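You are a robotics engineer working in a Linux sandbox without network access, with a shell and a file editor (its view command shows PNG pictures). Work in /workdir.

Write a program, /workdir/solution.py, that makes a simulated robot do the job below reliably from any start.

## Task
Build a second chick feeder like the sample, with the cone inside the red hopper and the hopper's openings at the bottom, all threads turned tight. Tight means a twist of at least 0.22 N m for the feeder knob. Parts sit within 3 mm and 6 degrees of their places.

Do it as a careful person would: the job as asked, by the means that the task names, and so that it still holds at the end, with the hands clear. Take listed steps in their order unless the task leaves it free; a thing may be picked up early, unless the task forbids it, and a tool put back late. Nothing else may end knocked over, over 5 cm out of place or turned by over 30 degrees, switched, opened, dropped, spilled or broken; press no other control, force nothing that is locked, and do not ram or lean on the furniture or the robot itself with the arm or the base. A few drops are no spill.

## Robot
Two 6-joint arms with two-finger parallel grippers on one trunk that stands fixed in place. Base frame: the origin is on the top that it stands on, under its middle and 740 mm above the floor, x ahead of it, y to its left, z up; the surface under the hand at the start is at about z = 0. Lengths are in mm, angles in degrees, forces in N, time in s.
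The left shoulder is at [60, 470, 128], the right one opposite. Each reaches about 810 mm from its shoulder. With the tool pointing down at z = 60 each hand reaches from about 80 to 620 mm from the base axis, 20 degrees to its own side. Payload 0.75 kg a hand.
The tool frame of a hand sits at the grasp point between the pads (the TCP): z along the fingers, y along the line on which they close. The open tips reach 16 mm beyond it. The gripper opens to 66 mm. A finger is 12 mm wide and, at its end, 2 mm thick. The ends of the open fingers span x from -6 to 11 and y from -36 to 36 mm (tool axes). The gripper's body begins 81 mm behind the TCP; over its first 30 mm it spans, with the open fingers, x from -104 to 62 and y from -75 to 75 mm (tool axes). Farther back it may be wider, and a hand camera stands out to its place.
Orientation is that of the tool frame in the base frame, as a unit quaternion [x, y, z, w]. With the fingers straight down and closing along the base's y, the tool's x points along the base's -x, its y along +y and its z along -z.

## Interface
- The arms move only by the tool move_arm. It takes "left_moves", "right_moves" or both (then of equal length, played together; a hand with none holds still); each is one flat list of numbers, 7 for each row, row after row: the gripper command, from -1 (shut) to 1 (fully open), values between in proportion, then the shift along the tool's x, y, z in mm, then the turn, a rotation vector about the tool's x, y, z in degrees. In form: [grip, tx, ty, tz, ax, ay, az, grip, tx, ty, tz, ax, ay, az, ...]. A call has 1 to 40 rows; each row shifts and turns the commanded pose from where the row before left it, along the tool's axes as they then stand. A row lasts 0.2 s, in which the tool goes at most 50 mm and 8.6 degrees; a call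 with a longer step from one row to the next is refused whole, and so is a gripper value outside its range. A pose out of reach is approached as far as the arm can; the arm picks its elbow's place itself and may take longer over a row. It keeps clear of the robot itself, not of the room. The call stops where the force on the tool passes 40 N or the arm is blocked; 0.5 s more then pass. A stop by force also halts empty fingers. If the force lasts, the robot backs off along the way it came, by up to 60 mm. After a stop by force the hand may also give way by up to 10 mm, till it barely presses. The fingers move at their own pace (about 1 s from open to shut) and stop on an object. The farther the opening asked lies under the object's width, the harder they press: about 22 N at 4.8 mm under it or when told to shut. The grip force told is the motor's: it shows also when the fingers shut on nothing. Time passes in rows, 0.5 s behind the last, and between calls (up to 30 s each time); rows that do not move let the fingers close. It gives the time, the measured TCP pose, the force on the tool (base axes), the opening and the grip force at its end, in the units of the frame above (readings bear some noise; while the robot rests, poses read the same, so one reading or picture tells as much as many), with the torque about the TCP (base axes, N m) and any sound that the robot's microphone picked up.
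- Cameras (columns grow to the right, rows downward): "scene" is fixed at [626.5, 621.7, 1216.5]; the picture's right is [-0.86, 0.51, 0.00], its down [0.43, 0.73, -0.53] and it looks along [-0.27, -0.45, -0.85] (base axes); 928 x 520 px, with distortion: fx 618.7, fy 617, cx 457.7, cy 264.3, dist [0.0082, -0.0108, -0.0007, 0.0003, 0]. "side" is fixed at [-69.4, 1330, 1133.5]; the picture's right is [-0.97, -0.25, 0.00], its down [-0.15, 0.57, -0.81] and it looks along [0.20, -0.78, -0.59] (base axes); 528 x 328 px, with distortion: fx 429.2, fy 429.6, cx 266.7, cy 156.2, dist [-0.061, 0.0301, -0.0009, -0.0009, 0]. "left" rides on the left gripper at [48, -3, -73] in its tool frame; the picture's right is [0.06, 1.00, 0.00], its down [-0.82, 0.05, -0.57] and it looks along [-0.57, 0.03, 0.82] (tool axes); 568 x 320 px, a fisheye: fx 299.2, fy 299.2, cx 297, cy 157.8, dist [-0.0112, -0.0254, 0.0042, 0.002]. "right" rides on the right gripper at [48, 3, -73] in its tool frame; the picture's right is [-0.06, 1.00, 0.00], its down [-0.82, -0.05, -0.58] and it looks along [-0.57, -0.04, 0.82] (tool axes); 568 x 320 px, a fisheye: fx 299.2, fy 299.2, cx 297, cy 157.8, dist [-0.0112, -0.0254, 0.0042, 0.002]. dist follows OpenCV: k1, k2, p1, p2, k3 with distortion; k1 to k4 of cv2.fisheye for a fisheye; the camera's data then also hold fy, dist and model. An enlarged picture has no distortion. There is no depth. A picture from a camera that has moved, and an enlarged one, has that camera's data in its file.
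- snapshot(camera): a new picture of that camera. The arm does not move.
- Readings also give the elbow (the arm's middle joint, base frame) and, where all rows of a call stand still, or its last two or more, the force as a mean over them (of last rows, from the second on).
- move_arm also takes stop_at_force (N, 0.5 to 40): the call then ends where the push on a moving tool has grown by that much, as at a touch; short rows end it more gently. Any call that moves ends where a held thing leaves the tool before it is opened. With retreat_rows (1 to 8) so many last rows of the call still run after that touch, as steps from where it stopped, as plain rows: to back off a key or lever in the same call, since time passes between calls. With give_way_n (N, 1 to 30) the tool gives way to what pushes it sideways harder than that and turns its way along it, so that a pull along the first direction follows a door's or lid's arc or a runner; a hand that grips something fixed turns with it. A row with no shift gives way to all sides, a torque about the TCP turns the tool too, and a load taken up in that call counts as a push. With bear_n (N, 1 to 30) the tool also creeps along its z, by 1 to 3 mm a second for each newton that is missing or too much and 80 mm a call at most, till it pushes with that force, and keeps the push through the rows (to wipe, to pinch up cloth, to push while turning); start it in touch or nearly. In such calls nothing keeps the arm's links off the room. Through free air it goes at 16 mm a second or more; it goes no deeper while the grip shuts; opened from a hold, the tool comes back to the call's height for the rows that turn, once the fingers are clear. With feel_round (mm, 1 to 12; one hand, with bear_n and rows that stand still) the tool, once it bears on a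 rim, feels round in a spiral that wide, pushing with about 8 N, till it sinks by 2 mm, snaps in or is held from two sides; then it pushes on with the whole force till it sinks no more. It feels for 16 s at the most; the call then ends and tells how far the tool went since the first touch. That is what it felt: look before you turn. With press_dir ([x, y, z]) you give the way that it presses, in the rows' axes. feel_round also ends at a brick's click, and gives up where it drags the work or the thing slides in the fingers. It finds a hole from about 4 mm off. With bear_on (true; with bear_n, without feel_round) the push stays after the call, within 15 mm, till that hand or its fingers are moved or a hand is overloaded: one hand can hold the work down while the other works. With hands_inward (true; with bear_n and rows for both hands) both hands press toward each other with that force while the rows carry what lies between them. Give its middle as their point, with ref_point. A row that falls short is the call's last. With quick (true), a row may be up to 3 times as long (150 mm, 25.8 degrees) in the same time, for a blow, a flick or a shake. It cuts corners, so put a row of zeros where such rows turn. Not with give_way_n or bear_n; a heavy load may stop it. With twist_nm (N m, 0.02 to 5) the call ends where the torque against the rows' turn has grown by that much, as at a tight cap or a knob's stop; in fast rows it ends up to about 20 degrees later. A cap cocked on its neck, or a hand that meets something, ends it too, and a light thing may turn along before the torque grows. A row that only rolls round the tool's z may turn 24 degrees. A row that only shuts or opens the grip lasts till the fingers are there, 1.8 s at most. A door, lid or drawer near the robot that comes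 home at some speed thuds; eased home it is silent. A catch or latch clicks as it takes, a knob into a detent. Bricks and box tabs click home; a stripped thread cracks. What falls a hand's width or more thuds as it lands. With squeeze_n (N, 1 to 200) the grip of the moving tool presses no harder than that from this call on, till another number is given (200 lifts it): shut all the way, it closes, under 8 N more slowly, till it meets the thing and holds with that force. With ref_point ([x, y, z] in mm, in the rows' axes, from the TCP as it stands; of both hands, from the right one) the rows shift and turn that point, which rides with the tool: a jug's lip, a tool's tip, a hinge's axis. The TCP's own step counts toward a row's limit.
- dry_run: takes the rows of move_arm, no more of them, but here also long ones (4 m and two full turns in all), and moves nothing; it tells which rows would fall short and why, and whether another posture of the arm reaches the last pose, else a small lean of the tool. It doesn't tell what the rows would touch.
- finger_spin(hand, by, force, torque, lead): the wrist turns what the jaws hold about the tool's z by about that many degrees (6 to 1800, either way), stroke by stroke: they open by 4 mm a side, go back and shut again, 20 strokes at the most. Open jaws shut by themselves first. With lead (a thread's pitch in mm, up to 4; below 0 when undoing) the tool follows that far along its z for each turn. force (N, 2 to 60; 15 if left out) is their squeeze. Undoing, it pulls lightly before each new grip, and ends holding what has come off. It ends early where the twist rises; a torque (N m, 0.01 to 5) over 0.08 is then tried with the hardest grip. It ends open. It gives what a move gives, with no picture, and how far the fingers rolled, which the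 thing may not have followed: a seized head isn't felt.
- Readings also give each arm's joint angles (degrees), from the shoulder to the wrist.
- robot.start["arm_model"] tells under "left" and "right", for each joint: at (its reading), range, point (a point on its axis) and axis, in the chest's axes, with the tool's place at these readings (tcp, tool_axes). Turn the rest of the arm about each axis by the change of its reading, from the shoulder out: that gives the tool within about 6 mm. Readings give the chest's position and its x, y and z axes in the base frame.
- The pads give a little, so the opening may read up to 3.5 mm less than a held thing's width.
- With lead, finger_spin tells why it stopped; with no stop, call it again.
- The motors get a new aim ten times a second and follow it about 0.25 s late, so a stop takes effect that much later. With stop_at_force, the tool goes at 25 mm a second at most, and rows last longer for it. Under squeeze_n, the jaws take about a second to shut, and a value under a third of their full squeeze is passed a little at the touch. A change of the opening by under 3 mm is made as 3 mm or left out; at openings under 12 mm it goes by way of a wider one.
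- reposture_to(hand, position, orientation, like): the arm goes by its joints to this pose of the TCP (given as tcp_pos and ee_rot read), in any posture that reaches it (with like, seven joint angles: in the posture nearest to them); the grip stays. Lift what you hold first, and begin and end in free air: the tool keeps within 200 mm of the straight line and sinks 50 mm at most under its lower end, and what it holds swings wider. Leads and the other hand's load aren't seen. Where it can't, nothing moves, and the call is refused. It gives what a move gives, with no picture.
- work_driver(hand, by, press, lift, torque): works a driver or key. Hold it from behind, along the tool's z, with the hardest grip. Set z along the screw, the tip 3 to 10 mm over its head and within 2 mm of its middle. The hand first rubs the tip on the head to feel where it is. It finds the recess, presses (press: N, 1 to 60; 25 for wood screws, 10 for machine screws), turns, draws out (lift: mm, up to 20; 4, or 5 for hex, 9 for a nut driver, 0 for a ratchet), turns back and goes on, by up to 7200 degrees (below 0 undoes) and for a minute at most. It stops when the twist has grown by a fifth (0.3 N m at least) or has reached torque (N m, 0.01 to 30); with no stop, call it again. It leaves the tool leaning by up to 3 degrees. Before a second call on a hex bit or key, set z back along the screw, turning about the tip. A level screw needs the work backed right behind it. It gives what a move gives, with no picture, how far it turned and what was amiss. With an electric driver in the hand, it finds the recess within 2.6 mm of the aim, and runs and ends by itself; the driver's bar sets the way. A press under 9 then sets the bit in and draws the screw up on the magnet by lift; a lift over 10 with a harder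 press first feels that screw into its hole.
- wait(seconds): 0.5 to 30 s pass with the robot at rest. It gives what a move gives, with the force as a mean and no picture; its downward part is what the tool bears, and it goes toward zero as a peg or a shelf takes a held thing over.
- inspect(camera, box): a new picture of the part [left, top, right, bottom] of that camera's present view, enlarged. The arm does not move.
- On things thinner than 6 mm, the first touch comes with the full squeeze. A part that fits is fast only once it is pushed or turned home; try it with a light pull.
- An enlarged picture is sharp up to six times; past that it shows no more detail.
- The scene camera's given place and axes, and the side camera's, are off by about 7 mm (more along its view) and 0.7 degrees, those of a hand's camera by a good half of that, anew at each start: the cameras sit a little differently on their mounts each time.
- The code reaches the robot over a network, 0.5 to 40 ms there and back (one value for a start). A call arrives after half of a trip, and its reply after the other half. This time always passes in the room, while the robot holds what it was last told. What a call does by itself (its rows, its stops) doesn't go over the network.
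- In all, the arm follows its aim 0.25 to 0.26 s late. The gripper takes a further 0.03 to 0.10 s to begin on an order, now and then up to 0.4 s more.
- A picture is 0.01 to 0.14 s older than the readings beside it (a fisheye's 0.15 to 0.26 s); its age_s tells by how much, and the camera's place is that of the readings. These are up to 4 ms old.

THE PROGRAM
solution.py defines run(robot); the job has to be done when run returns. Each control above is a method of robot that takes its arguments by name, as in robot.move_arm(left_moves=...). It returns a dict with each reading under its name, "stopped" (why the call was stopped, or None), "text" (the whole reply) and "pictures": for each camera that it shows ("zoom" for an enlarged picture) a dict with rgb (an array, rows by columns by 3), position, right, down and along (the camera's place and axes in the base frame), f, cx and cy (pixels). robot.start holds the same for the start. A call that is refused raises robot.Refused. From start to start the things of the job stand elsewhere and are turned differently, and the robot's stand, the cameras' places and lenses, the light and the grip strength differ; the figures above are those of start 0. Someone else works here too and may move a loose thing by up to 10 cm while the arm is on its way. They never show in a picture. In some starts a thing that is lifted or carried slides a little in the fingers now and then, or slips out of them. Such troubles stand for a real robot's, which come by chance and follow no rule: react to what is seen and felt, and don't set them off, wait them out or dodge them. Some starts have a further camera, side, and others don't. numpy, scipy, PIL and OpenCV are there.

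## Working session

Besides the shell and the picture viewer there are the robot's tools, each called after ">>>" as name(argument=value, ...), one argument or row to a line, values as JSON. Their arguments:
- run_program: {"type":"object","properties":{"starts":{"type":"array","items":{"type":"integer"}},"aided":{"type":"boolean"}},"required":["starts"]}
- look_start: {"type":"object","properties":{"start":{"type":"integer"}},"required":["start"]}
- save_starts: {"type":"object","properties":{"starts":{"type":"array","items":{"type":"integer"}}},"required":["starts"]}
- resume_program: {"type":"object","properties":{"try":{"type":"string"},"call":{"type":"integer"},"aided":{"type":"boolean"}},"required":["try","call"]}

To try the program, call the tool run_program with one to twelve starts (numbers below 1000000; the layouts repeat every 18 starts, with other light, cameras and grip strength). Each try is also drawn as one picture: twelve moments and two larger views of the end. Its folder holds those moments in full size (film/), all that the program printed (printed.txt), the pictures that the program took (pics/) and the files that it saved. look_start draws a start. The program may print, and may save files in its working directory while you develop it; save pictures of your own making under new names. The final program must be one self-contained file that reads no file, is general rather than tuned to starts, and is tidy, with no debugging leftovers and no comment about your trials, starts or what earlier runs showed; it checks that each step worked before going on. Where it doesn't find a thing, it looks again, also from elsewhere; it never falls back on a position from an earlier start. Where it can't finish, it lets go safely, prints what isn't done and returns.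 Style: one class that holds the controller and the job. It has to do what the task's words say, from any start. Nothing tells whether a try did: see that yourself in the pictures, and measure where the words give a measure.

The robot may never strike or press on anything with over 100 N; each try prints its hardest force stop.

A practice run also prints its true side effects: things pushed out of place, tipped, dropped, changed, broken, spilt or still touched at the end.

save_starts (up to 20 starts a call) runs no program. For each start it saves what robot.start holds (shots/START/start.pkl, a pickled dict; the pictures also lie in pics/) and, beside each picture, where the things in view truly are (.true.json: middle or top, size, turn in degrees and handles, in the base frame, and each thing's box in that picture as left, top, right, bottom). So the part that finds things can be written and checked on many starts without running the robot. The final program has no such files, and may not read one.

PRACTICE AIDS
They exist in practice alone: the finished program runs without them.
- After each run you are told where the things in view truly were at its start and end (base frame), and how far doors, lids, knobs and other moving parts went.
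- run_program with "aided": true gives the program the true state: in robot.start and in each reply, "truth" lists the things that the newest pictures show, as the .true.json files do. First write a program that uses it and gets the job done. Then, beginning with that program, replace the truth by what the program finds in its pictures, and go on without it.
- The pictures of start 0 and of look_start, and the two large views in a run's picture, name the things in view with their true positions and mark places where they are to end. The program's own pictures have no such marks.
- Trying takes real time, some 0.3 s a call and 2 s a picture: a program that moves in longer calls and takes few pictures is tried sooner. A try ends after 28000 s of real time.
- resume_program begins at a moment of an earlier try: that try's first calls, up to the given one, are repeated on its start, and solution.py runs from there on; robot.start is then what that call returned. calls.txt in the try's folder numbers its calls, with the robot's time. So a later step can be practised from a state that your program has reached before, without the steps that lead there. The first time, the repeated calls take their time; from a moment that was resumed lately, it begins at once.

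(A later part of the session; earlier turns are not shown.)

```bash
cd /workdir && cat src/c_motion.py src/d_look.py
```

```text
# ----------------------------------------------------------------------- controller and job

class FeederBuilder:
    def __init__(self, robot):
        self.robot = robot
        self.reading = robot.start
        self.lenses = robot.start["pictures"]
        self.arms = {}
        self.things = {}  # poses of the dish, the loose parts, the rack and the sample
        self.slots = RACK_SLOTS.tolist()  # places in the rack that still hold a bar
        self.fitted = []  # (name, pose on the dish) of the parts that are in place
        self.sightings = []  # views of the dish, from which the arms' errors are reckoned
        self.surveyed = False
        self.last_places = {}  # where parts were when they were last seen or held
        for hand in HANDS:
            shoulder = np.add(robot.start["arm_model"][hand]["point"][1], robot.start["chest position"])
            mount = invert(self.read_pose(hand)) @ camera_of(self.lenses[hand])
            self.arms[hand] = SimpleNamespace(
                shoulder=shoulder, given_mount=mount, seen_mount=mount, mount=mount, offsets=np.zeros(6),
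                aim=backward(shoulder, self.read_pose(hand)), sag=np.zeros(6), sense=np.zeros(6),
                opening=OPEN, held=None)

    # ---- where things are

    def read_pose(self, hand):
        return frame(Rotation.from_quat(self.reading[hand + "_ee_rot"]).as_matrix(), self.reading[hand + "_tcp_pos"])

    def joints(self, hand):
        return backward(self.arms[hand].shoulder, self.read_pose(hand))

    def tool_at(self, hand, joints):
        return forward(self.arms[hand].shoulder, joints + self.arms[hand].offsets)

    def tool(self, hand):
        return self.tool_at(hand, self.joints(hand))

    def joints_for(self, hand, pose):
        return backward(self.arms[hand].shoulder, pose) - self.arms[hand].offsets

    def width(self, hand):
        return self.reading[hand + "_grip_width"]

    def is_holding(self, hand):
        held = self.arms[hand].held
        return held is not None and -4.5 < self.width(hand) - GRIPS[held.name].width < 2

    def push(self, hand, way=DOWN):
        return -np.dot(self.reading[hand + "_ft_force"], way)

    def bearing(self, hand, point):
        x, y = np.subtract(point[:2], self.arms[hand].shoulder[:2])
        return np.degrees(np.arctan2(y, x))

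    def distance(self, hand, point):
        return length(np.subtract(point[:2], self.arms[hand].shoulder[:2]))

    def nearest_first(self, point):
        return sorted(HANDS, key=lambda hand: self.distance(hand, point))

    def reaches(self, hand, pose, spare=0.0):
        joints = self.joints_for(hand, pose)
        return bool(((joints > JOINT_LOW + spare) & (joints < JOINT_HIGH - spare)).all())

    def model(self, name):
        if name == "dish":
            return model_of([("dish", np.eye(4))] + self.fitted)
        if name == "rack":
            return rack_model(self.slots)
        return feeder_model() if name == "sample" else part_model(name)

    def pieces(self, without=None):
        """(name, pose) of all that stands on the table, but for the part at the pose `without`."""
        pieces = [(name, pose @ place) for thing, pose in self.things.items() if pose is not without
                  for name, place in self.model(thing).pieces]
        return [(name, pose) for name, pose in pieces if without is None or not np.allclose(pose, without)]

    def limbs(self, hand):
        """Balls (middle, radius) along the hand and the forearm."""
        arm, tool = self.arms[hand], self.tool(hand)
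        azimuth, rise = (self.joints(hand) + arm.offsets)[:2]
        elbow = arm.shoulder + UPPER_ARM * euler("ZY", [azimuth, -rise])[:, 0]
        wrist = carry(tool, (0, 0, -WRIST_TO_TCP))
        balls = [(carry(tool, point), radius) for point, radius in (
            ((0, 0, -25), 45), ((0, 45, -90), 42), ((0, -45, -90), 42), ((0, 0, -150), 45), ((-75, 0, -130), 40))]
        return balls + [(point, 45) for point in np.linspace(wrist, elbow, 6)]

    def obstacles(self, hand, without=None, both_arms=False):
        columns = [(0, 0, 50, 0, 75), (0, 0, 24, 75, 900)]
        columns += [(*arm.shoulder[:2], 105, 0, 130) for arm in self.arms.values()]
        if both_arms:
            columns += [(x, y, r, z - r, z + r) for (x, y, z), r in self.limbs(OTHER[hand])]
        if "rack" in self.things:
            columns += [(*carry(self.things["rack"], (0, y, 0))[:2], 58, 0, RACK_TOP) for y in (-62, 0, 62)]
        if "sample" in self.things:
            columns.append((*self.things["sample"][:2, 3], 88, 0, 110))
        return columns + [column for name, pose in self.pieces(without) for column in columns_of(name, pose)]

    def hull(self, hand):
        """Points on the hand and on what it holds, in the tool frame."""
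        arm = self.arms[hand]
        points = [HAND_BODY, finger_points(max(self.width(hand), arm.opening))]
        if arm.held:
            points.append(carry(arm.held.pose, solid_points(arm.held.name)))
        return np.vstack(points)

    # ---- moving

    def send(self, hand, aims, **options):
        """Commands the arm through the given joint angles."""
        arm = self.arms[hand]
        last, rows = forward(arm.shoulder, arm.aim), []
        for aim in [*aims, aims[-1]]:
            goal = forward(arm.shoulder, aim)
            step = invert(last) @ goal
            count = int(max(length(step[:3, 3]) / 48, length(vector_of(step)) / 8.4)) + 1
            poses = [between(last, goal, share) for share in np.linspace(0, 1, count + 1)]
            for step in (invert(before) @ after for before, after in zip(poses, poses[1:])):
                rows.append([2 * arm.opening / OPEN - 1, *step[:3, 3], *vector_of(step)])
            last = goal
        astray = False
        for first in range(0, len(rows), 40):
            moves = [float(value) for row in rows[first:first + 40] for value in row]
            self.reading = self.robot.move_arm(**{hand + "_moves": moves}, **options)
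            astray = astray or "out of reach" in self.reading["text"]
            if self.reading["stopped"]:
                break
        arm.aim = aims[-1]
        if astray or self.reading["stopped"]:
            arm.aim, arm.sense = self.joints(hand) + arm.sag, np.zeros(6)
        if arm.held and not arm.opening and not self.is_holding(hand):
            raise Setback(f"the {arm.held.name} isn't between the fingers any more")
        return not self.reading["stopped"]

    def bend_elbow(self, hand):
        """Draws in a stretched arm. Tipping the tool past the wrist's end bends the elbow the right way."""
        if self.reading[hand + "_joint angles"][3] < 24:
            azimuth, rise, bend, _, _, roll = self.joints(hand)
            self.send(hand, [np.array([azimuth, rise - bend / 2 + 6, 1, 0, 138, roll])])
            self.send(hand, [self.joints(hand) + (0, 15, 30, 0, -22, 0)])

    def follow(self, hand, path, touching=False, **options):
        """Takes the joints through the path, aiming ahead of each by its play and its sag."""
        arm = self.arms[hand]
        anchor, aims = self.joints(hand), []
        for joints in np.clip(path, JOINT_LOW - 4, JOINT_HIGH + 4):
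            turning = np.abs(joints - anchor) > 0.06
            arm.sense = np.where(turning, np.sign(joints - anchor), arm.sense)
            anchor = np.where(turning, joints, anchor)
            aims.append(joints + arm.sag + arm.sense * JOINT_PLAY)
        unhindered = self.send(hand, aims, **options)
        if unhindered and not touching:
            arm.sag = np.clip(arm.aim - self.joints(hand) - arm.sense * JOINT_PLAY, -4, 4)
        return unhindered

    def glide(self, hand, goal, pace=12.0, **options):
        """Moves the tool along a straight line, by pace mm a row on average."""
        start = self.tool(hand)
        step = invert(start) @ goal
        rows = int(max(length(step[:3, 3]) / pace, length(vector_of(step)) / 5)) + 3
        shares = np.sin(np.linspace(0, np.pi / 2, rows + 1)[1:])
        return self.follow(hand, [self.joints_for(hand, between(start, goal, s)) for s in shares], **options)

    def advance(self, hand, goal, point, stride=3.0, way=DOWN, slack=0.0, beyond=0.0, push=9.0):
        """Steps a point of the tool one way to where goal has it, or that far beyond, or till it pushes.

        Each step steers out what the point is off to the side by more than slack. Never turning
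        back keeps the joints' friction steady. Returns how far short of its goal the point stays.
        """
        arm, target = self.arms[hand], carry(goal, point)
        miss = target - carry(self.tool(hand), point)
        free, trailing = self.push(hand, way), 0.0
        for _ in range(60):
            gap, pushed = miss @ way, self.push(hand, way) - free
            if gap + beyond < 0.7 or pushed > push + 7 * (trailing <= 2) or trailing > 1.1 * push:
                break
            step = min(max(gap / 3, 3), stride, gap + beyond + 0.3)
            aside = (miss - gap * way) * max(0, 1 - slack / (length(miss - gap * way) + 1e-6))
            if not self.shift_aim(hand, step * way + 0.7 * aside):
                return (target - carry(self.tool(hand), point)) @ way
            miss = target - carry(self.tool(hand), point)
            trailing = max(0, trailing + step - 1.1 * (gap - miss @ way))
            if trailing < 1:
                free = (free + self.push(hand, way)) / 2
                arm.sag = arm.aim - self.joints(hand) - arm.sense * JOINT_PLAY
        return miss @ way

    def rising(self, hand, pose, height):
        """Poses from this one up to the height, drawn in or out as far as the arm's reach asks."""
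        poses = [pose]
        outward = toward(self.bearing(hand, pose[:3, 3]))
        while poses[-1][2, 3] < height - 1:
            higher = moved(poses[-1], (0, 0, min(20, height - poses[-1][2, 3])))
            options = (moved(higher, shift * outward) for shift in sorted(range(-100, 60, 5), key=abs))
            higher = next((option for option in options if self.reaches(hand, option)), None)
            if higher is None:
                break
            poses.append(higher)
        return poses

    def route(self, hand, goal, height):
        """Joint angles that lead up to the height, across and down to the goal, in steps of a row."""
        up, down = self.rising(hand, self.tool(hand), height), self.rising(hand, goal, height)[::-1]
        start, end = self.joints_for(hand, up[-1]), self.joints_for(hand, down[0])
        rows = int(max(np.abs((end - start) / (3.5, 3.5, 5, 6, 6, 7.5)).max(), 1)) + 1
        across = []
        for share in np.linspace(0, 1, rows + 1)[1:-1]:
            pose = self.tool_at(hand, start + share * (end - start))
            across.append(self.rising(hand, pose, up[-1][2, 3] + share * (down[0][2, 3] - up[-1][2, 3]))[-1])
        path = [self.joints_for(hand, pose) for pose in up + across + down]
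        return path[1:-1] + [path[-1] + share * (path[-2] - path[-1]) for share in (0.4, 0.12, 0)]

    def free_route(self, hand, goal):
        """A route that is clear of all that is known and high over all that may have moved, or None."""
        hull, columns, start = self.hull(hand), self.obstacles(hand, both_arms=True), self.tool(hand)
        wanted = min(14, *(clearance(carry(pose, hull), columns) - 3 for pose in (start, goal)))
        high = SAFE_HEIGHT - min(carry(moved(pose, -pose[:3, 3]), hull)[:, 2].min() for pose in (start, goal))
        step = invert(start) @ goal
        near = length(goal[:2, 3] - start[:2, 3]) < 90 and length(vector_of(step)) < 45 and wanted > 3
        best = (-np.inf, None)
        for height in [0, max(start[2, 3], goal[2, 3]) + 25] * bool(near) + [high, high + 40, high + 90, high - 40]:
            path = self.route(hand, goal, height)
            room = min(clearance(carry(self.tool_at(hand, joints), hull), columns) for joints in path)
            best = max(best, (room, path), key=lambda option: option[0])
            if room >= wanted:
                break
        return best[1] if best[0] >= min(wanted, 3) else None

    def travel(self, hand, goal, detour=True):
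        """Takes the tool to the goal; where there is no direct route, with both arms drawn back first."""
        if not self.reaches(hand, goal, -4):
            raise Setback(f"the {hand} hand can't reach its goal")
        path = self.free_route(hand, goal)
        if path is None and detour:
            for each in (OTHER[hand], hand):
                self.park(each)
            path = self.free_route(hand, goal)
        if path is None:
            raise Setback(f"the {hand} hand has no free way")
        if not self.follow(hand, path):
            raise Setback(f"the {hand} hand met something on its way")

    def outlook(self, hand, bearing, radius=230.0, tilt=-8.0):
        """A pose high over the table at that bearing from the shoulder, counted toward the middle."""
        axes = euler("z", INWARD[hand] * bearing)
        return frame(pointing(INWARD[hand] * bearing, tilt),
                     self.arms[hand].shoulder * (1, 1, 0) + axes @ (radius, 0, 330))

    def park(self, hand):
        home = self.outlook(hand, 5, 270, 0)
        if length(home[:3, 3] - self.tool(hand)[:3, 3]) > 30:
            self.travel(hand, home, detour=False)

    def shift_aim(self, hand, shift):
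        arm = self.arms[hand]
        aim, shares = forward(arm.shoulder, arm.aim), np.linspace(0, 1, int(length(shift) / 3.5) + 2)[1:]
        return self.send(hand, [backward(arm.shoulder, moved(aim, share * shift)) for share in shares])

    def roll(self, hand, angle, **options):
        """Turns the last joint alone to that angle."""
        aim = self.arms[hand].aim
        angles = np.linspace(aim[5], angle, int(abs(angle - aim[5]) / 58) + 2)[1:]
        return self.send(hand, [np.r_[aim[:5], angle] for angle in angles], **options)

    def set_opening(self, hand, opening, **options):
        self.arms[hand].opening = float(np.clip(opening, 0, OPEN))
        self.send(hand, [self.arms[hand].aim], **options)

    # ---- looking

    def take_view(self, camera, target=None, radius=0.0):
        """A new picture; with a target, enlarged round a ball there. None if that is out of sight."""
        if target is None:
            picture = self.robot.snapshot(camera=camera)["pictures"][camera]
        else:
            lens = self.lenses[camera]
            eye = self.tool(camera) @ self.arms[camera].mount if camera in HANDS else camera_of(lens)
            x, y, z = carry(invert(eye), target)
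            if z < 20:
                return None
            half = max(radius * length((x, y, z)) / z**2, 0.1)
            corners = distort(lens, np.array([x, y]) / z + half * np.array([(-1, -1), (1, -1), (1, 1), (-1, 1)]))
            low = np.maximum(corners.min(0), 0).astype(int)
            high = np.minimum(corners.max(0), lens["rgb"].shape[1::-1]).astype(int)
            if (high - low).min() < 16:
< truncated lines 285-300 >
...ool, fingers = self.tool(hand), finger_points(self.width(hand))
            if hand == camera:
                tool = view.camera @ invert(self.arms[hand].mount)
            for side in (fingers[fingers[:, 1] > 0], fingers[fingers[:, 1] < 0]):
                blot_out(view, carry(tool, side[side[:, 2] > -30]))
                blot_out(view, carry(tool, side[side[:, 2] < -25]))
            if hand != camera:
                for middle, size in self.limbs(hand)[1:]:
                    blot_out(view, middle + box_points((-0.75 * size,) * 3, (0.75 * size,) * 3, 99))
        return view

    def screens(self, without=()):
        """What may hide things: all parts on the table and in the hands, but those at the given poses."""
        pieces = self.pieces() + [(arm.held.name, self.tool(hand) @ arm.held.pose)
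                                  for hand, arm in self.arms.items() if arm.held]
        return [(name, pose) for name, pose in pieces
                if not any(name == other and np.allclose(pose, place, atol=0.01) for other, place in without)]

    def measure(self, camera, name, guess, span=12.0, doubt=ON_TABLE, turns=(0,), own=None, others=()):
        """Fits a thing near the guess, or the other guesses, in an enlarged view; None if it isn't borne out."""
        model = self.model(name)
        size = max(length(carry(place, solid_points(part)) - model.middle).max() for part, place in model.pieces)
        size += 25 * bool(model.lines)
        view = self.look(camera, carry(guess, model.middle), min(size, 125) + span + 4)
        if view is None:
            return None
        own = self.things.get(name, guess) if own is None else own
        view.screens = self.screens([(part, own @ place) for part, place in model.pieces])
        found = best_fit(view, model, [guess, *others], doubt, span, turns)
        found.view = view
        return found if found.score > 0.55 else None

    def viewpoints(self, hand, target, distances, tilts=(0, 20, 40, -15), turns=(0, 30, -30, 60, -60, 95, -95)):
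        """Free poses from which the hand's camera has the target in the clear part of its picture."""
        hull, columns, screens = self.hull(hand), self.obstacles(hand, both_arms=True), self.screens()
        eye, sight = self.arms[hand].mount[:3, 3], euler("y", -21)[:, 2]
        for distance in distances:
            for tilt in tilts:
                for turn in turns:
                    axes = pointing(self.bearing(hand, target) + turn, tilt)
                    pose = frame(axes, target - axes @ (eye + distance * sight))
                    if not self.reaches(hand, pose, 4) or clearance(carry(pose, hull), columns) < 30:
                        continue
                    if not any(screened(SOLIDS[name].profile, carry(invert(place), [target]),
                                        carry(invert(place), carry(pose, eye)), 60)[0]
                               for name, place in screens if name != "dish"):
                        yield pose

    def face(self, hand, target, distance, alone=True, **options):
        """Takes the hand's camera to where it sees the target well; False if there is no such place."""
        if alone:
            self.make_way(hand, target)
        for pose in self.viewpoints(hand, target, distance * np.array([1, 1.25, 1.55, 1.9]), **options):
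            if self.free_route(hand, pose):
                self.travel(hand, pose)
                return True
        return False

    def make_way(self, hand, place):
        """Parks the other hand if it stands anywhere near the place."""
        if min(length(middle[:2] - place[:2]) for middle, _ in self.limbs(OTHER[hand])) < 330:
            self.park(OTHER[hand])

    # ---- finding the parts

    def tour(self, near=None):
        """Takes the hands to one outlook after another, first over a given place, and names each hand there."""
        for hand in self.nearest_first(near) if near is not None else ():
            if self.face(hand, near * (1, 1, 0), 330):
                yield hand
        for radius, tilt, bearings in ((230, -8, (55, 25, 80, -5)), (380, -5, (40, 65, 15, -15)), (200, 12, (70, 40, 10))):
            for hand in HANDS:
                self.park(OTHER[hand])
                for bearing in bearings:
                    self.travel(hand, self.outlook(hand, bearing, radius, tilt))
                    yield hand

    def bare(self, view):
        """The view with all known things masked."""
        view = altered(view, blind=view.blind.copy(), slopes={})
        for part, pose in self.screens():
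            blot_out(view, carry(pose, solid_points(part)))
        if "rack" in self.things:
            blot_out(view, carry(self.things["rack"], box_points((*-RACK_HALF, 0), (*RACK_HALF, RACK_TOP), 300)))
        return view

    def find_standing(self, hand, view, name, rough=False):
        """Spots a thing on the bare table in the view and confirms it in an enlarged one; or None."""
        model, colour = self.model(name), SOLIDS[name].colour if name in SOLIDS else "wood"
        small = name in ("bar", "cone", "tube", "lid", "knob")
        turns = {"dish": (0, 17, 34), "ring": (0, 17, 34), "rack": (0, 180)}.get(name, (0,))
        if name == "dish" and self.fitted:
            model = model_of([piece for piece in model.pieces if piece[0] != "bar"])
            turns = np.arange(21) * SOCKET_STEP / 3
        places = box_points((-60, -720, 0), (700, 720, 0), 3 if small else 6)[::2]
        for score, guess in spot(self.bare(view), model, colour, places):
            if score > (0.5 if name == "sample" else 0.62):
                doubt = (30, 30, 20, 4, 4, 8) if rough else (25, 25, 2, 0.6, 0.6, 8)
                found = self.measure(hand, name, guess, 10 if small else 25, doubt, turns)
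                if found and self.is_credible(name, found):
                    return found
        return None

    def is_credible(self, name, found, least_seen=0.8):
        if name == "sample":
            return True
        colour = SOLIDS[name].colour if name in SOLIDS else "wood"
        least = {"rack": 0.76, "dish": 0.62 if self.fitted else 0.68}.get(name, 0.68)
        return found.score > least and stands_out(found.view, self.model(name), found.pose, colour, least_seen) > 0.5

    def is_possible(self, view, name, pose):
        """Whether the part could rest so, on the table or on something but in nothing, and be seen there."""
        points, columns = carry(pose, solid_points(name)), self.obstacles(HANDS[0])
        core = carry(pose, np.linspace((0, 0, 0), (0, 0, SOLIDS[name].height), 12))
        lowest = points[:, 2].min()
        return (lowest > -9 and (lowest < 9 or clearance(points, columns) < 4)
                and clearance(core, [column for column in columns if column[4] > 30]) > 0
                and share_in_sight(view, part_model(name), pose) > 0.5)

    def ledges(self):
        """Places on and beside the things against which a part doesn't stand out."""
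        places = [carry(self.things["rack"], (x, y, z)) for x, z in ((-50, 0), (0, RACK_TOP), (50, 0)) for y in (-75, 0, 75)]
        on_top = any(part == "ring" for part, _ in self.fitted)
        for name, heights in (("dish", [14] + [SEAT["ring"] + 12] * on_top), ("ring", [6])):
            if name in self.things:
                places += [carry(self.things[name], (*socket, z)) for socket in SOCKETS for z in heights]
        return np.array(places)

    def examine(self, hand, name, guess):
        """Fits a fallen part in an enlarged view, and tells its ends apart; None if it isn't there."""
        middle = part_model(name).middle
        others = [guess @ end_over_end(name)] * (name == "cone")
        if name in ("lid", "knob"):
            others = [moved(rest, carry(guess, middle) - carry(rest, middle)) for rest in resting_poses(name)]
        found = self.measure(hand, name, guess, 6, ANYHOW, others=others)
        if not found or found.score < 0.7 or not self.is_possible(found.view, name, found.pose):
            return None
        if name == "tube" and lean_of(found.pose) > 20:
            found.pose = max(found.pose, found.pose @ end_over_end(name), key=lambda pose: notches(found.view, pose))
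        return found

    def find_fallen(self, hand, view, name):
        """Spots a part that stands or lies on the table or on other things, and confirms it; or None."""
        view.screens = self.screens()
        for places in (patches(self.bare(view), name), self.ledges()):
            places = places[in_sight(view, project(view, places)) & (np.abs(places[:, :2] - (320, 0)) < (380, 700)).all(1)]
            results = [self.examine(hand, name, guess) for guess in spot_anyhow(view, name, places, self.is_possible)]
            if any(results):
                return max(filter(None, results), key=lambda found: found.score)
        return None

    def search(self, names, rough=False):
        """Looks over the table till the named things are found. The sample only needs avoiding."""
        for count, hand in enumerate(self.tour()):
            view = self.look(hand)
            for name in names:
                found = name not in self.things and self.find_standing(hand, view, name, rough)
                if found:
                    self.things[name] = found.pose
            if all(name in self.things or (name == "sample" and count > 6) for name in names):
                return

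    def require(self, name):
        if name not in self.things:
            self.search([name], rough=not self.surveyed)
        if name not in self.things:
            raise Setback(f"the {name} can't be found")

    # ---- calibration

    def sight_fingers(self, hand):
        """Finds where the camera truly sits, from the outline of the fingers against the dish."""
        arm, results = self.arms[hand], []
        for opening in (40, 24):
            self.set_opening(hand, opening)
            view = self.take_view(hand, carry(self.tool(hand), (0, 0, 8)), 50)
            view.camera = arm.given_mount
            guesses = [frame(position=depth * arm.given_mount[:3, 2]) for depth in (-8, 0, 8)]
            results.append(best_fit(view, finger_model(self.width(hand)), guesses, (5, 5, 5, 0.4, 0.4, 0.4), 6))
        self.set_opening(hand, OPEN)
        tips = [carry(result.pose, (0, 0, FINGERTIP)) for result in results]
        if min(result.score for result in results) < 0.6 or length(tips[0] - tips[1]) > 2:
            return False
        arm.mount = arm.seen_mount = moved(arm.given_mount, (0, 0, FINGERTIP) - np.mean(tips, axis=0))
        return True

    def sight_dish(self, hand, spot_number):
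        """Records one view of the dish for the calibration."""
        known = sum(sighting.hand == hand for sighting in self.sightings) >= 3
        found = self.measure(hand, "dish", self.things["dish"], 20 if known else 70, (40, 40, 25, 5, 5, 8),
                             (0,) if known else (0, 17, -17))
        if found is None or found.score < 0.68:
            return False
        self.sightings.append(SimpleNamespace(hand=hand, joints=found.view.joints, spot=spot_number,
                                              seen=invert(found.view.camera) @ found.pose))
        return True

    def solve_arms(self):
        """Fits joint offsets and camera mounts such that all views show the dish flat at one spot."""
        middle, tip = (0, 0, 28), frame(position=(0, 0, FINGERTIP))
        spots = sorted({sighting.spot for sighting in self.sightings})

        def adopt(values):
            for arm, own in zip(self.arms.values(), values[:24].reshape(2, 12)):
                arm.offsets = own[:6]
                arm.mount = tip @ frame(rotation_of(own[6:9]), own[9:]) @ invert(tip) @ arm.seen_mount

        def dish_in(sighting):
            return self.tool_at(sighting.hand, sighting.joints) @ self.arms[sighting.hand].mount @ sighting.seen

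        def misses(values):
            adopt(values)
            rows = []
            for sighting in self.sightings:
                x, y, yaw = values[24:].reshape(-1, 3)[spots.index(sighting.spot)]
                dish = dish_in(sighting)
                turns = dish[0, 2] * 57.3, dish[1, 2] * 57.3, wrap(yaw_of(dish) - yaw, SOCKET_STEP)
                rows.append(np.r_[(carry(dish, middle) - (x, y, 28)) / 0.5, np.divide(turns, 0.15)]
                            * min(1, 300 / length(sighting.seen[:3, 3])))
            return np.r_[np.ravel(rows), values[:24] / np.tile([2] * 6 + [0.4] * 3 + [0.4] * 3, 2)]

        latest = [dish_in([s for s in self.sightings if s.spot == number][-1]) for number in spots]
        start = np.r_[np.ravel([np.r_[arm.offsets, np.zeros(6)] for arm in self.arms.values()]),
                      np.ravel([(*dish[:2, 3], yaw_of(dish)) for dish in latest])]
        result = least_squares(misses, start, loss="soft_l1", f_scale=2, max_nfev=25)
        adopt(result.x)
        x, y, yaw = result.x[-3:]
        self.things["dish"] = upright(x, y, 0, yaw)
        return np.abs(result.fun[:-24]).reshape(-1, 6).max(1)

    def calibrate(self, hand, count, new_spot=False):
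        """Views the dish from very different postures and refits the arms after each view."""
        self.park(OTHER[hand])
        number = max((sighting.spot for sighting in self.sightings), default=0) + new_spot
        fingers_seen = self.arms[hand].seen_mount is not self.arms[hand].given_mount
        visited = []
        for _ in range(2 * count):
            dish = self.things["dish"][:3, 3] + (0, 0, 40)
            poses = [pose for pose in self.viewpoints(hand, dish, (300, 380, 480), turns=(0, 40, -40, 80, -80, 125, -125))
                     if pose[2, 3] > SAFE_HEIGHT + 25]
            nearest = min((length(pose[:3, 3] - dish) for pose in poses), default=0)
            poses = [pose for pose in poses if length(pose[:3, 3] - dish) < nearest + 130]
            if not poses:
                break
            postures = [self.joints_for(hand, pose) * (2, 1, 1, 1, 1, 0.5) for pose in poses]
            novelty = [min((length(posture - old) for old in visited), default=0) for posture in postures]
            visited.append(postures[np.argmax(novelty)])
            if not self.free_route(hand, poses[np.argmax(novelty)]):
                continue
            self.travel(hand, poses[np.argmax(novelty)])
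            if not self.sight_dish(hand, number):
                number += 1
                del self.things["dish"]
                self.require("dish")
                self.park(OTHER[hand])
                continue
            if self.solve_arms()[-1] > 12:
                number = self.sightings[-1].spot = number + 1
                self.solve_arms()
            if not fingers_seen:
                fingers_seen = self.sight_fingers(hand)
                self.solve_arms()
            count -= 1
            if count <= 0 and fingers_seen:
                return
        raise Setback(f"the {hand} hand's camera can't be calibrated")
```

```bash
cd /workdir && cat src/e_handle.py
```

```text
    # ---- choosing how to take a part

    def best_heading(self, hand, place, steps, headings, opening, columns):
        """The heading at which the tool, at place @ turn @ step for all steps, has the most room."""
        hull = np.vstack([HAND_BODY, finger_points(opening)])
        best = SimpleNamespace(merit=-np.inf, room=-np.inf, heading=0.0)
        for heading in headings:
            poses = [upright(*place, heading) @ step for step in steps]
            if not all(self.reaches(hand, pose, 2) and carry(pose, HAND_BODY)[:, 2].min() > 5 for pose in poses):
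                continue
            room = min(clearance(carry(pose, hull), columns) for pose in poses)
            strain = abs(wrap(heading - self.bearing(hand, place))) / 40
            strain += max(0, 50 - min(self.joints_for(hand, pose)[2] for pose in poses)) / 4
            if min(room, 14) - strain > best.merit:
                best = SimpleNamespace(merit=min(room, 14) - strain, room=room, heading=heading)
        return best

    def headings(self, hand, place):
        return self.bearing(hand, place) + np.arange(-165, 166, 15)

    def grips(self, name, tilts=None):
        """Poses of the tool in the frame of the part, which is counted as turned to the tool's heading."""
        grip = GRIPS[name]
        return [frame(pointing(0, tilt), (0, aside, grip.height)) @ frame(position=(0, 0, -PINCH))
                for tilt in tilts or grip.tilts for aside in grip.asides]

    def way_in(self, name):
        """How far the tool stays back, along its fingers, for them to be over the part."""
        return min(SOLIDS[name].height - GRIPS[name].height, 60) + FINGERTIP - PINCH + 9

    def pick_heading(self, hand, name, pose, grip, without=None):
        steps = [grip @ frame(position=(0, 0, -back)) for back in (0, 20, self.way_in(name) + 35)]
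        headings = self.headings(hand, pose[:3, 3])
        columns = self.obstacles(hand, pose if without is None else without)
        if name == "dish":
            columns += columns_of(name, pose)[:1]
        return self.best_heading(hand, pose[:3, 3], steps + [moved(grip, (0, 0, 35))], headings,
                                 GRIPS[name].opening, columns)

    def seat_heading(self, hand, name, seat, grip, headings=None, short=0.0):
        top = (ENTRY[name] if name == "bar" else ROD_TOP) + 14 - seat[2, 3]
        steps = [moved(grip, (0, 0, z)) for z in (short, (short + top) / 2, top)]
        steps.append(steps[0] @ frame(position=(0, 0, -self.way_in(name))))
        headings = self.headings(hand, seat[:3, 3]) if headings is None else headings
        return self.best_heading(hand, seat[:3, 3], steps, headings, min(GRIPS[name].width + 6, OPEN),
                                 self.obstacles(hand))

    # ---- taking and holding

    def pick(self, hand, name, pose, grip, way, lift=32.0, short=0.0):
        """Takes the part from about that pose, with the grip counted from its frame turned that way."""
        arm, back = self.arms[hand], self.way_in(name)

        def grasp(distance):
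            return turned_to(pose, way) @ grip @ frame(position=(0, 0, -distance))

        self.set_opening(hand, GRIPS[name].opening)
        self.make_way(hand, pose[:3, 3])
        self.travel(hand, grasp(back + 35))
        pose = self.locate(hand, name, pose)
        for distance in (back + 18, back + 6):
            self.glide(hand, grasp(distance), 6)
        pose = self.locate(hand, name, pose)
        if self.advance(hand, grasp(0), (0, 0, PINCH), 8, grasp(0)[:3, 2]) > 4:
            self.let_go(hand, name)
            raise Setback(f"the fingers didn't get round the {name}")
        self.set_opening(hand, 0)
        part = pose if SOLIDS[name].sockets else turned_to(pose, way)
        arm.held = SimpleNamespace(name=name, pose=invert(self.tool(hand)) @ part, grip=grip, short=short,
                                   twist=yaw_of(invert(turned_to(pose, way)) @ part), seated=not lift)
        if not self.is_holding(hand):
            self.let_go(hand, name)
            raise Setback(f"the fingers didn't close on the {name}")
        self.forget(name, pose)
        if lift:
            self.glide(hand, moved(self.tool(hand), (0, 0, lift)), 4)

    def forget(self, name, pose):
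        """Notes that the part no longer stands at that pose."""
        self.last_places[name] = pose[:3, 3]
        if self.things.pop(name, None) is None:
            self.slots.remove(min(self.slots, key=lambda slot: length(self.slot_pose(slot)[:3, 3] - pose[:3, 3])))

    def slot_pose(self, slot):
        return self.things["rack"] @ upright(*slot, RACK_FOOT)

    def locate(self, hand, name, pose):
        """The pose of a part that should be near this one, from a new picture."""
        racked = name not in self.things
        if racked:
            found = self.measure(hand, name, pose, 5, (6, 6, 1.2, 1, 1, 1), own=pose)
        elif name == "dish":
            found = self.measure(hand, name, pose)
            found = found if found and found.score > 0.58 else None
        elif lean_of(pose) > 4 or pose[2, 3] > 5:
            found = self.measure(hand, name, pose, 8, np.divide(ANYHOW, 2))
        else:
            found = self.measure(hand, name, pose)
            found = found if found and (found.score > 0.85 or self.is_credible(name, found, 0.25)) else None
        if found is None:
            self.forget(name, pose)
            raise Setback(f"the {name} isn't where it was")
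        if racked:
            shift = found.pose[:3, 3] - pose[:3, 3]
            self.things["rack"] = moved(self.things["rack"], shift)
            return moved(pose, shift)
        self.things[name] = found.pose
        return found.pose

    def check_hold(self, hand):
        """Measures how the part sits between the fingers."""
        arm = self.arms[hand]
        model, part = part_model(arm.held.name), SOLIDS[arm.held.name]
        middle = carry(arm.held.pose, model.middle)
        view = self.look(hand, carry(self.tool(hand), middle), max(part.radius, part.height / 3) + 12)
        view.camera = arm.mount
        guesses = [turned_about(arm.held.pose, (0, 0, PINCH), (0, swing, 0)) for swing in (0, 2.5, -2.5, 5, -5, 9, -9)]
        found = best_fit(view, model, guesses, (4, 1.5, 4, 2, 6, 2), 6)
        if found.score > 0.5:
            arm.held.pose = found.pose

    def let_go(self, hand, name):
        """Takes the push off, opens the fingers and draws them off the part."""
        self.arms[hand].held, self.last_places[name] = None, self.tool(hand)[:3, 3]
        self.follow(hand, [self.joints(hand)], touching=True)
        self.set_opening(hand, min(GRIPS[name].width + 8, OPEN))
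        self.glide(hand, self.tool(hand) @ frame(position=(0, 0, -self.way_in(name))), 6)

    def ways_to_take(self, name, lying, angles, hands=HANDS):
        """How the hands can take the part if it lies so, at one of the angles (tilt to its axis, lean aside)."""
        hull = np.vstack([HAND_BODY, finger_points(GRIPS[name].opening)])
        rest = carry(lying, solid_points(name))[:, 2].min()
        columns = [column for column in self.obstacles(hands[0], self.things[name]) if rest < 6 or column[4] > rest + 19]
        for turn in [np.eye(4)] + [end_over_end(name)] * (name == "bar"):
            for rank, (tilt, lean) in enumerate(angles):
                grip = self.grips(name, (tilt,))[0] @ frame(position=(0, 0, -(2.5 + abs(lean) / 7) * (name == "bar")))
                way = (turned_to(lying, DOWN + (1e-3, 0, 0)) @ upright(yaw=lean))[:3, 0] * np.sign(tilt)
                steps = [turned_to(lying @ turn, way) @ grip @ frame(position=(0, 0, -back))
                         for back in (0, 20, self.way_in(name) + 35)]
                if lean_of(steps[0]) < 124 or carry(steps[0], HAND_BODY)[:, 2].min() < 5:
                    continue
                for hand in (hand for hand in hands if all(self.reaches(hand, step, 2) for step in steps)):
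                    room = min(clearance(carry(step, hull), columns) for step in steps)
                    merit = min(room, 14) - max(0, 50 - self.joints_for(hand, steps[0])[2]) / 4 - 3 * rank / len(angles)
                    if room > -4:
                        yield SimpleNamespace(merit=merit, room=room, hand=hand, turn=turn, tilt=tilt, grip=grip, way=way)

    def take_lying(self, name, take):
        self.things[name] = self.things[name] @ take.turn
        self.pick(take.hand, name, self.things[name], take.grip, take.way)

    def lay_handy(self, name):
        """Moves a fallen part to where, and lays it such that, a hand can take it at a slant."""
        spots, room = self.free_spots(SOLIDS[name].height / 2 + 20, self.things[name])
        takes = self.ways_to_take(name, self.things[name], FROM_BENEATH if lean_of(self.things[name]) > 150 else ACROSS)
        for take in sorted(takes, key=lambda take: -take.merit)[:3]:
            costs = [abs(self.distance(take.hand, spot) - 440) + 2 * max(0, 70 - gap) for spot, gap in zip(spots, room)]
            for index in np.argsort(costs)[:60:10]:
                for yaw in self.headings(take.hand, spots[index])[::2]:
                    place = upright(*spots[index], 0, yaw) @ resting_poses(name)[1]
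                    leaves = self.ways_to_take(name, place, [(take.tilt, 0)], (take.hand,))
                    if (any(leave.merit > 8 and np.allclose(leave.turn, np.eye(4)) for leave in leaves)
                            and any(slant.merit > 8 for slant in self.ways_to_take(name, place, SLANTS))):
                        self.take_lying(name, take)
                        return self.put_down(take.hand, turned_to(place, DOWN * np.sign(take.tilt)))
        self.forget(name, self.things[name])
        raise Setback(f"no hand can get at the fallen {name}")

    def pick_fallen(self, name, seat):
        """Takes a lying part at a slant, such that the hand can also hold it upright. Tells which hand."""
        takes = [take for take in self.ways_to_take(name, self.things[name], SLANTS) if take.room > 1]
        if not takes:
            self.lay_handy(name)
            takes = list(self.ways_to_take(name, self.things[name], SLANTS))
        for take in takes if name == "bar" else ():
            take.merit += max(self.seat_heading(take.hand, name, seat, take.grip).merit, -30)
        take = max(takes, key=lambda take: take.merit)
        self.take_lying(name, take)
        return take.hand

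    # ---- setting down

    def put_down(self, hand, place):
        """Sets the held part down in that pose."""
        held = self.arms[hand].held
        place = place @ upright(yaw=held.twist)
        if held.name == "dish":
            self.glide(hand, moved(place @ invert(held.pose), (0, 0, 7)), 6)
        else:
            over = 30 + RACK_TOP * (held.name == "bar")
            self.travel(hand, moved(place @ invert(held.pose), (0, 0, over)))
            self.check_hold(hand)
            self.glide(hand, moved(place @ invert(held.pose), (0, 0, over - 18)), 5)
        self.advance(hand, place @ invert(held.pose), held.pose[:3, 3], slack=1, beyond=4, push=6)
        self.let_go(hand, held.name)
        self.things[held.name] = place

    def put_aside(self, hand):
        """Stands the held part on a free spot of the table; a bar goes back into the rack."""
        held = self.arms[hand].held
        if held.name == "bar":
            places = [self.slot_pose(slot)[:3, 3] for slot in RACK_SLOTS.tolist() if slot not in self.slots]
        else:
            spots, room = self.free_spots(SOLIDS[held.name].radius, None)
            costs = [sum(max(0, self.distance(each, spot) - 470) for each in (hand, self.worker()))
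                     + 2 * max(0, 55 - gap) for spot, gap in zip(spots, room)]
            places = [(*spots[index], 0) for index in np.argsort(costs)[:120:4] if room[index] > 10]
        for place in places:
            leave = self.pick_heading(hand, held.name, upright(*place), held.grip)
            if leave.room > 5:
                return self.put_down(hand, upright(*place, leave.heading))
        raise Setback(f"there is no place to put the {held.name}")
```

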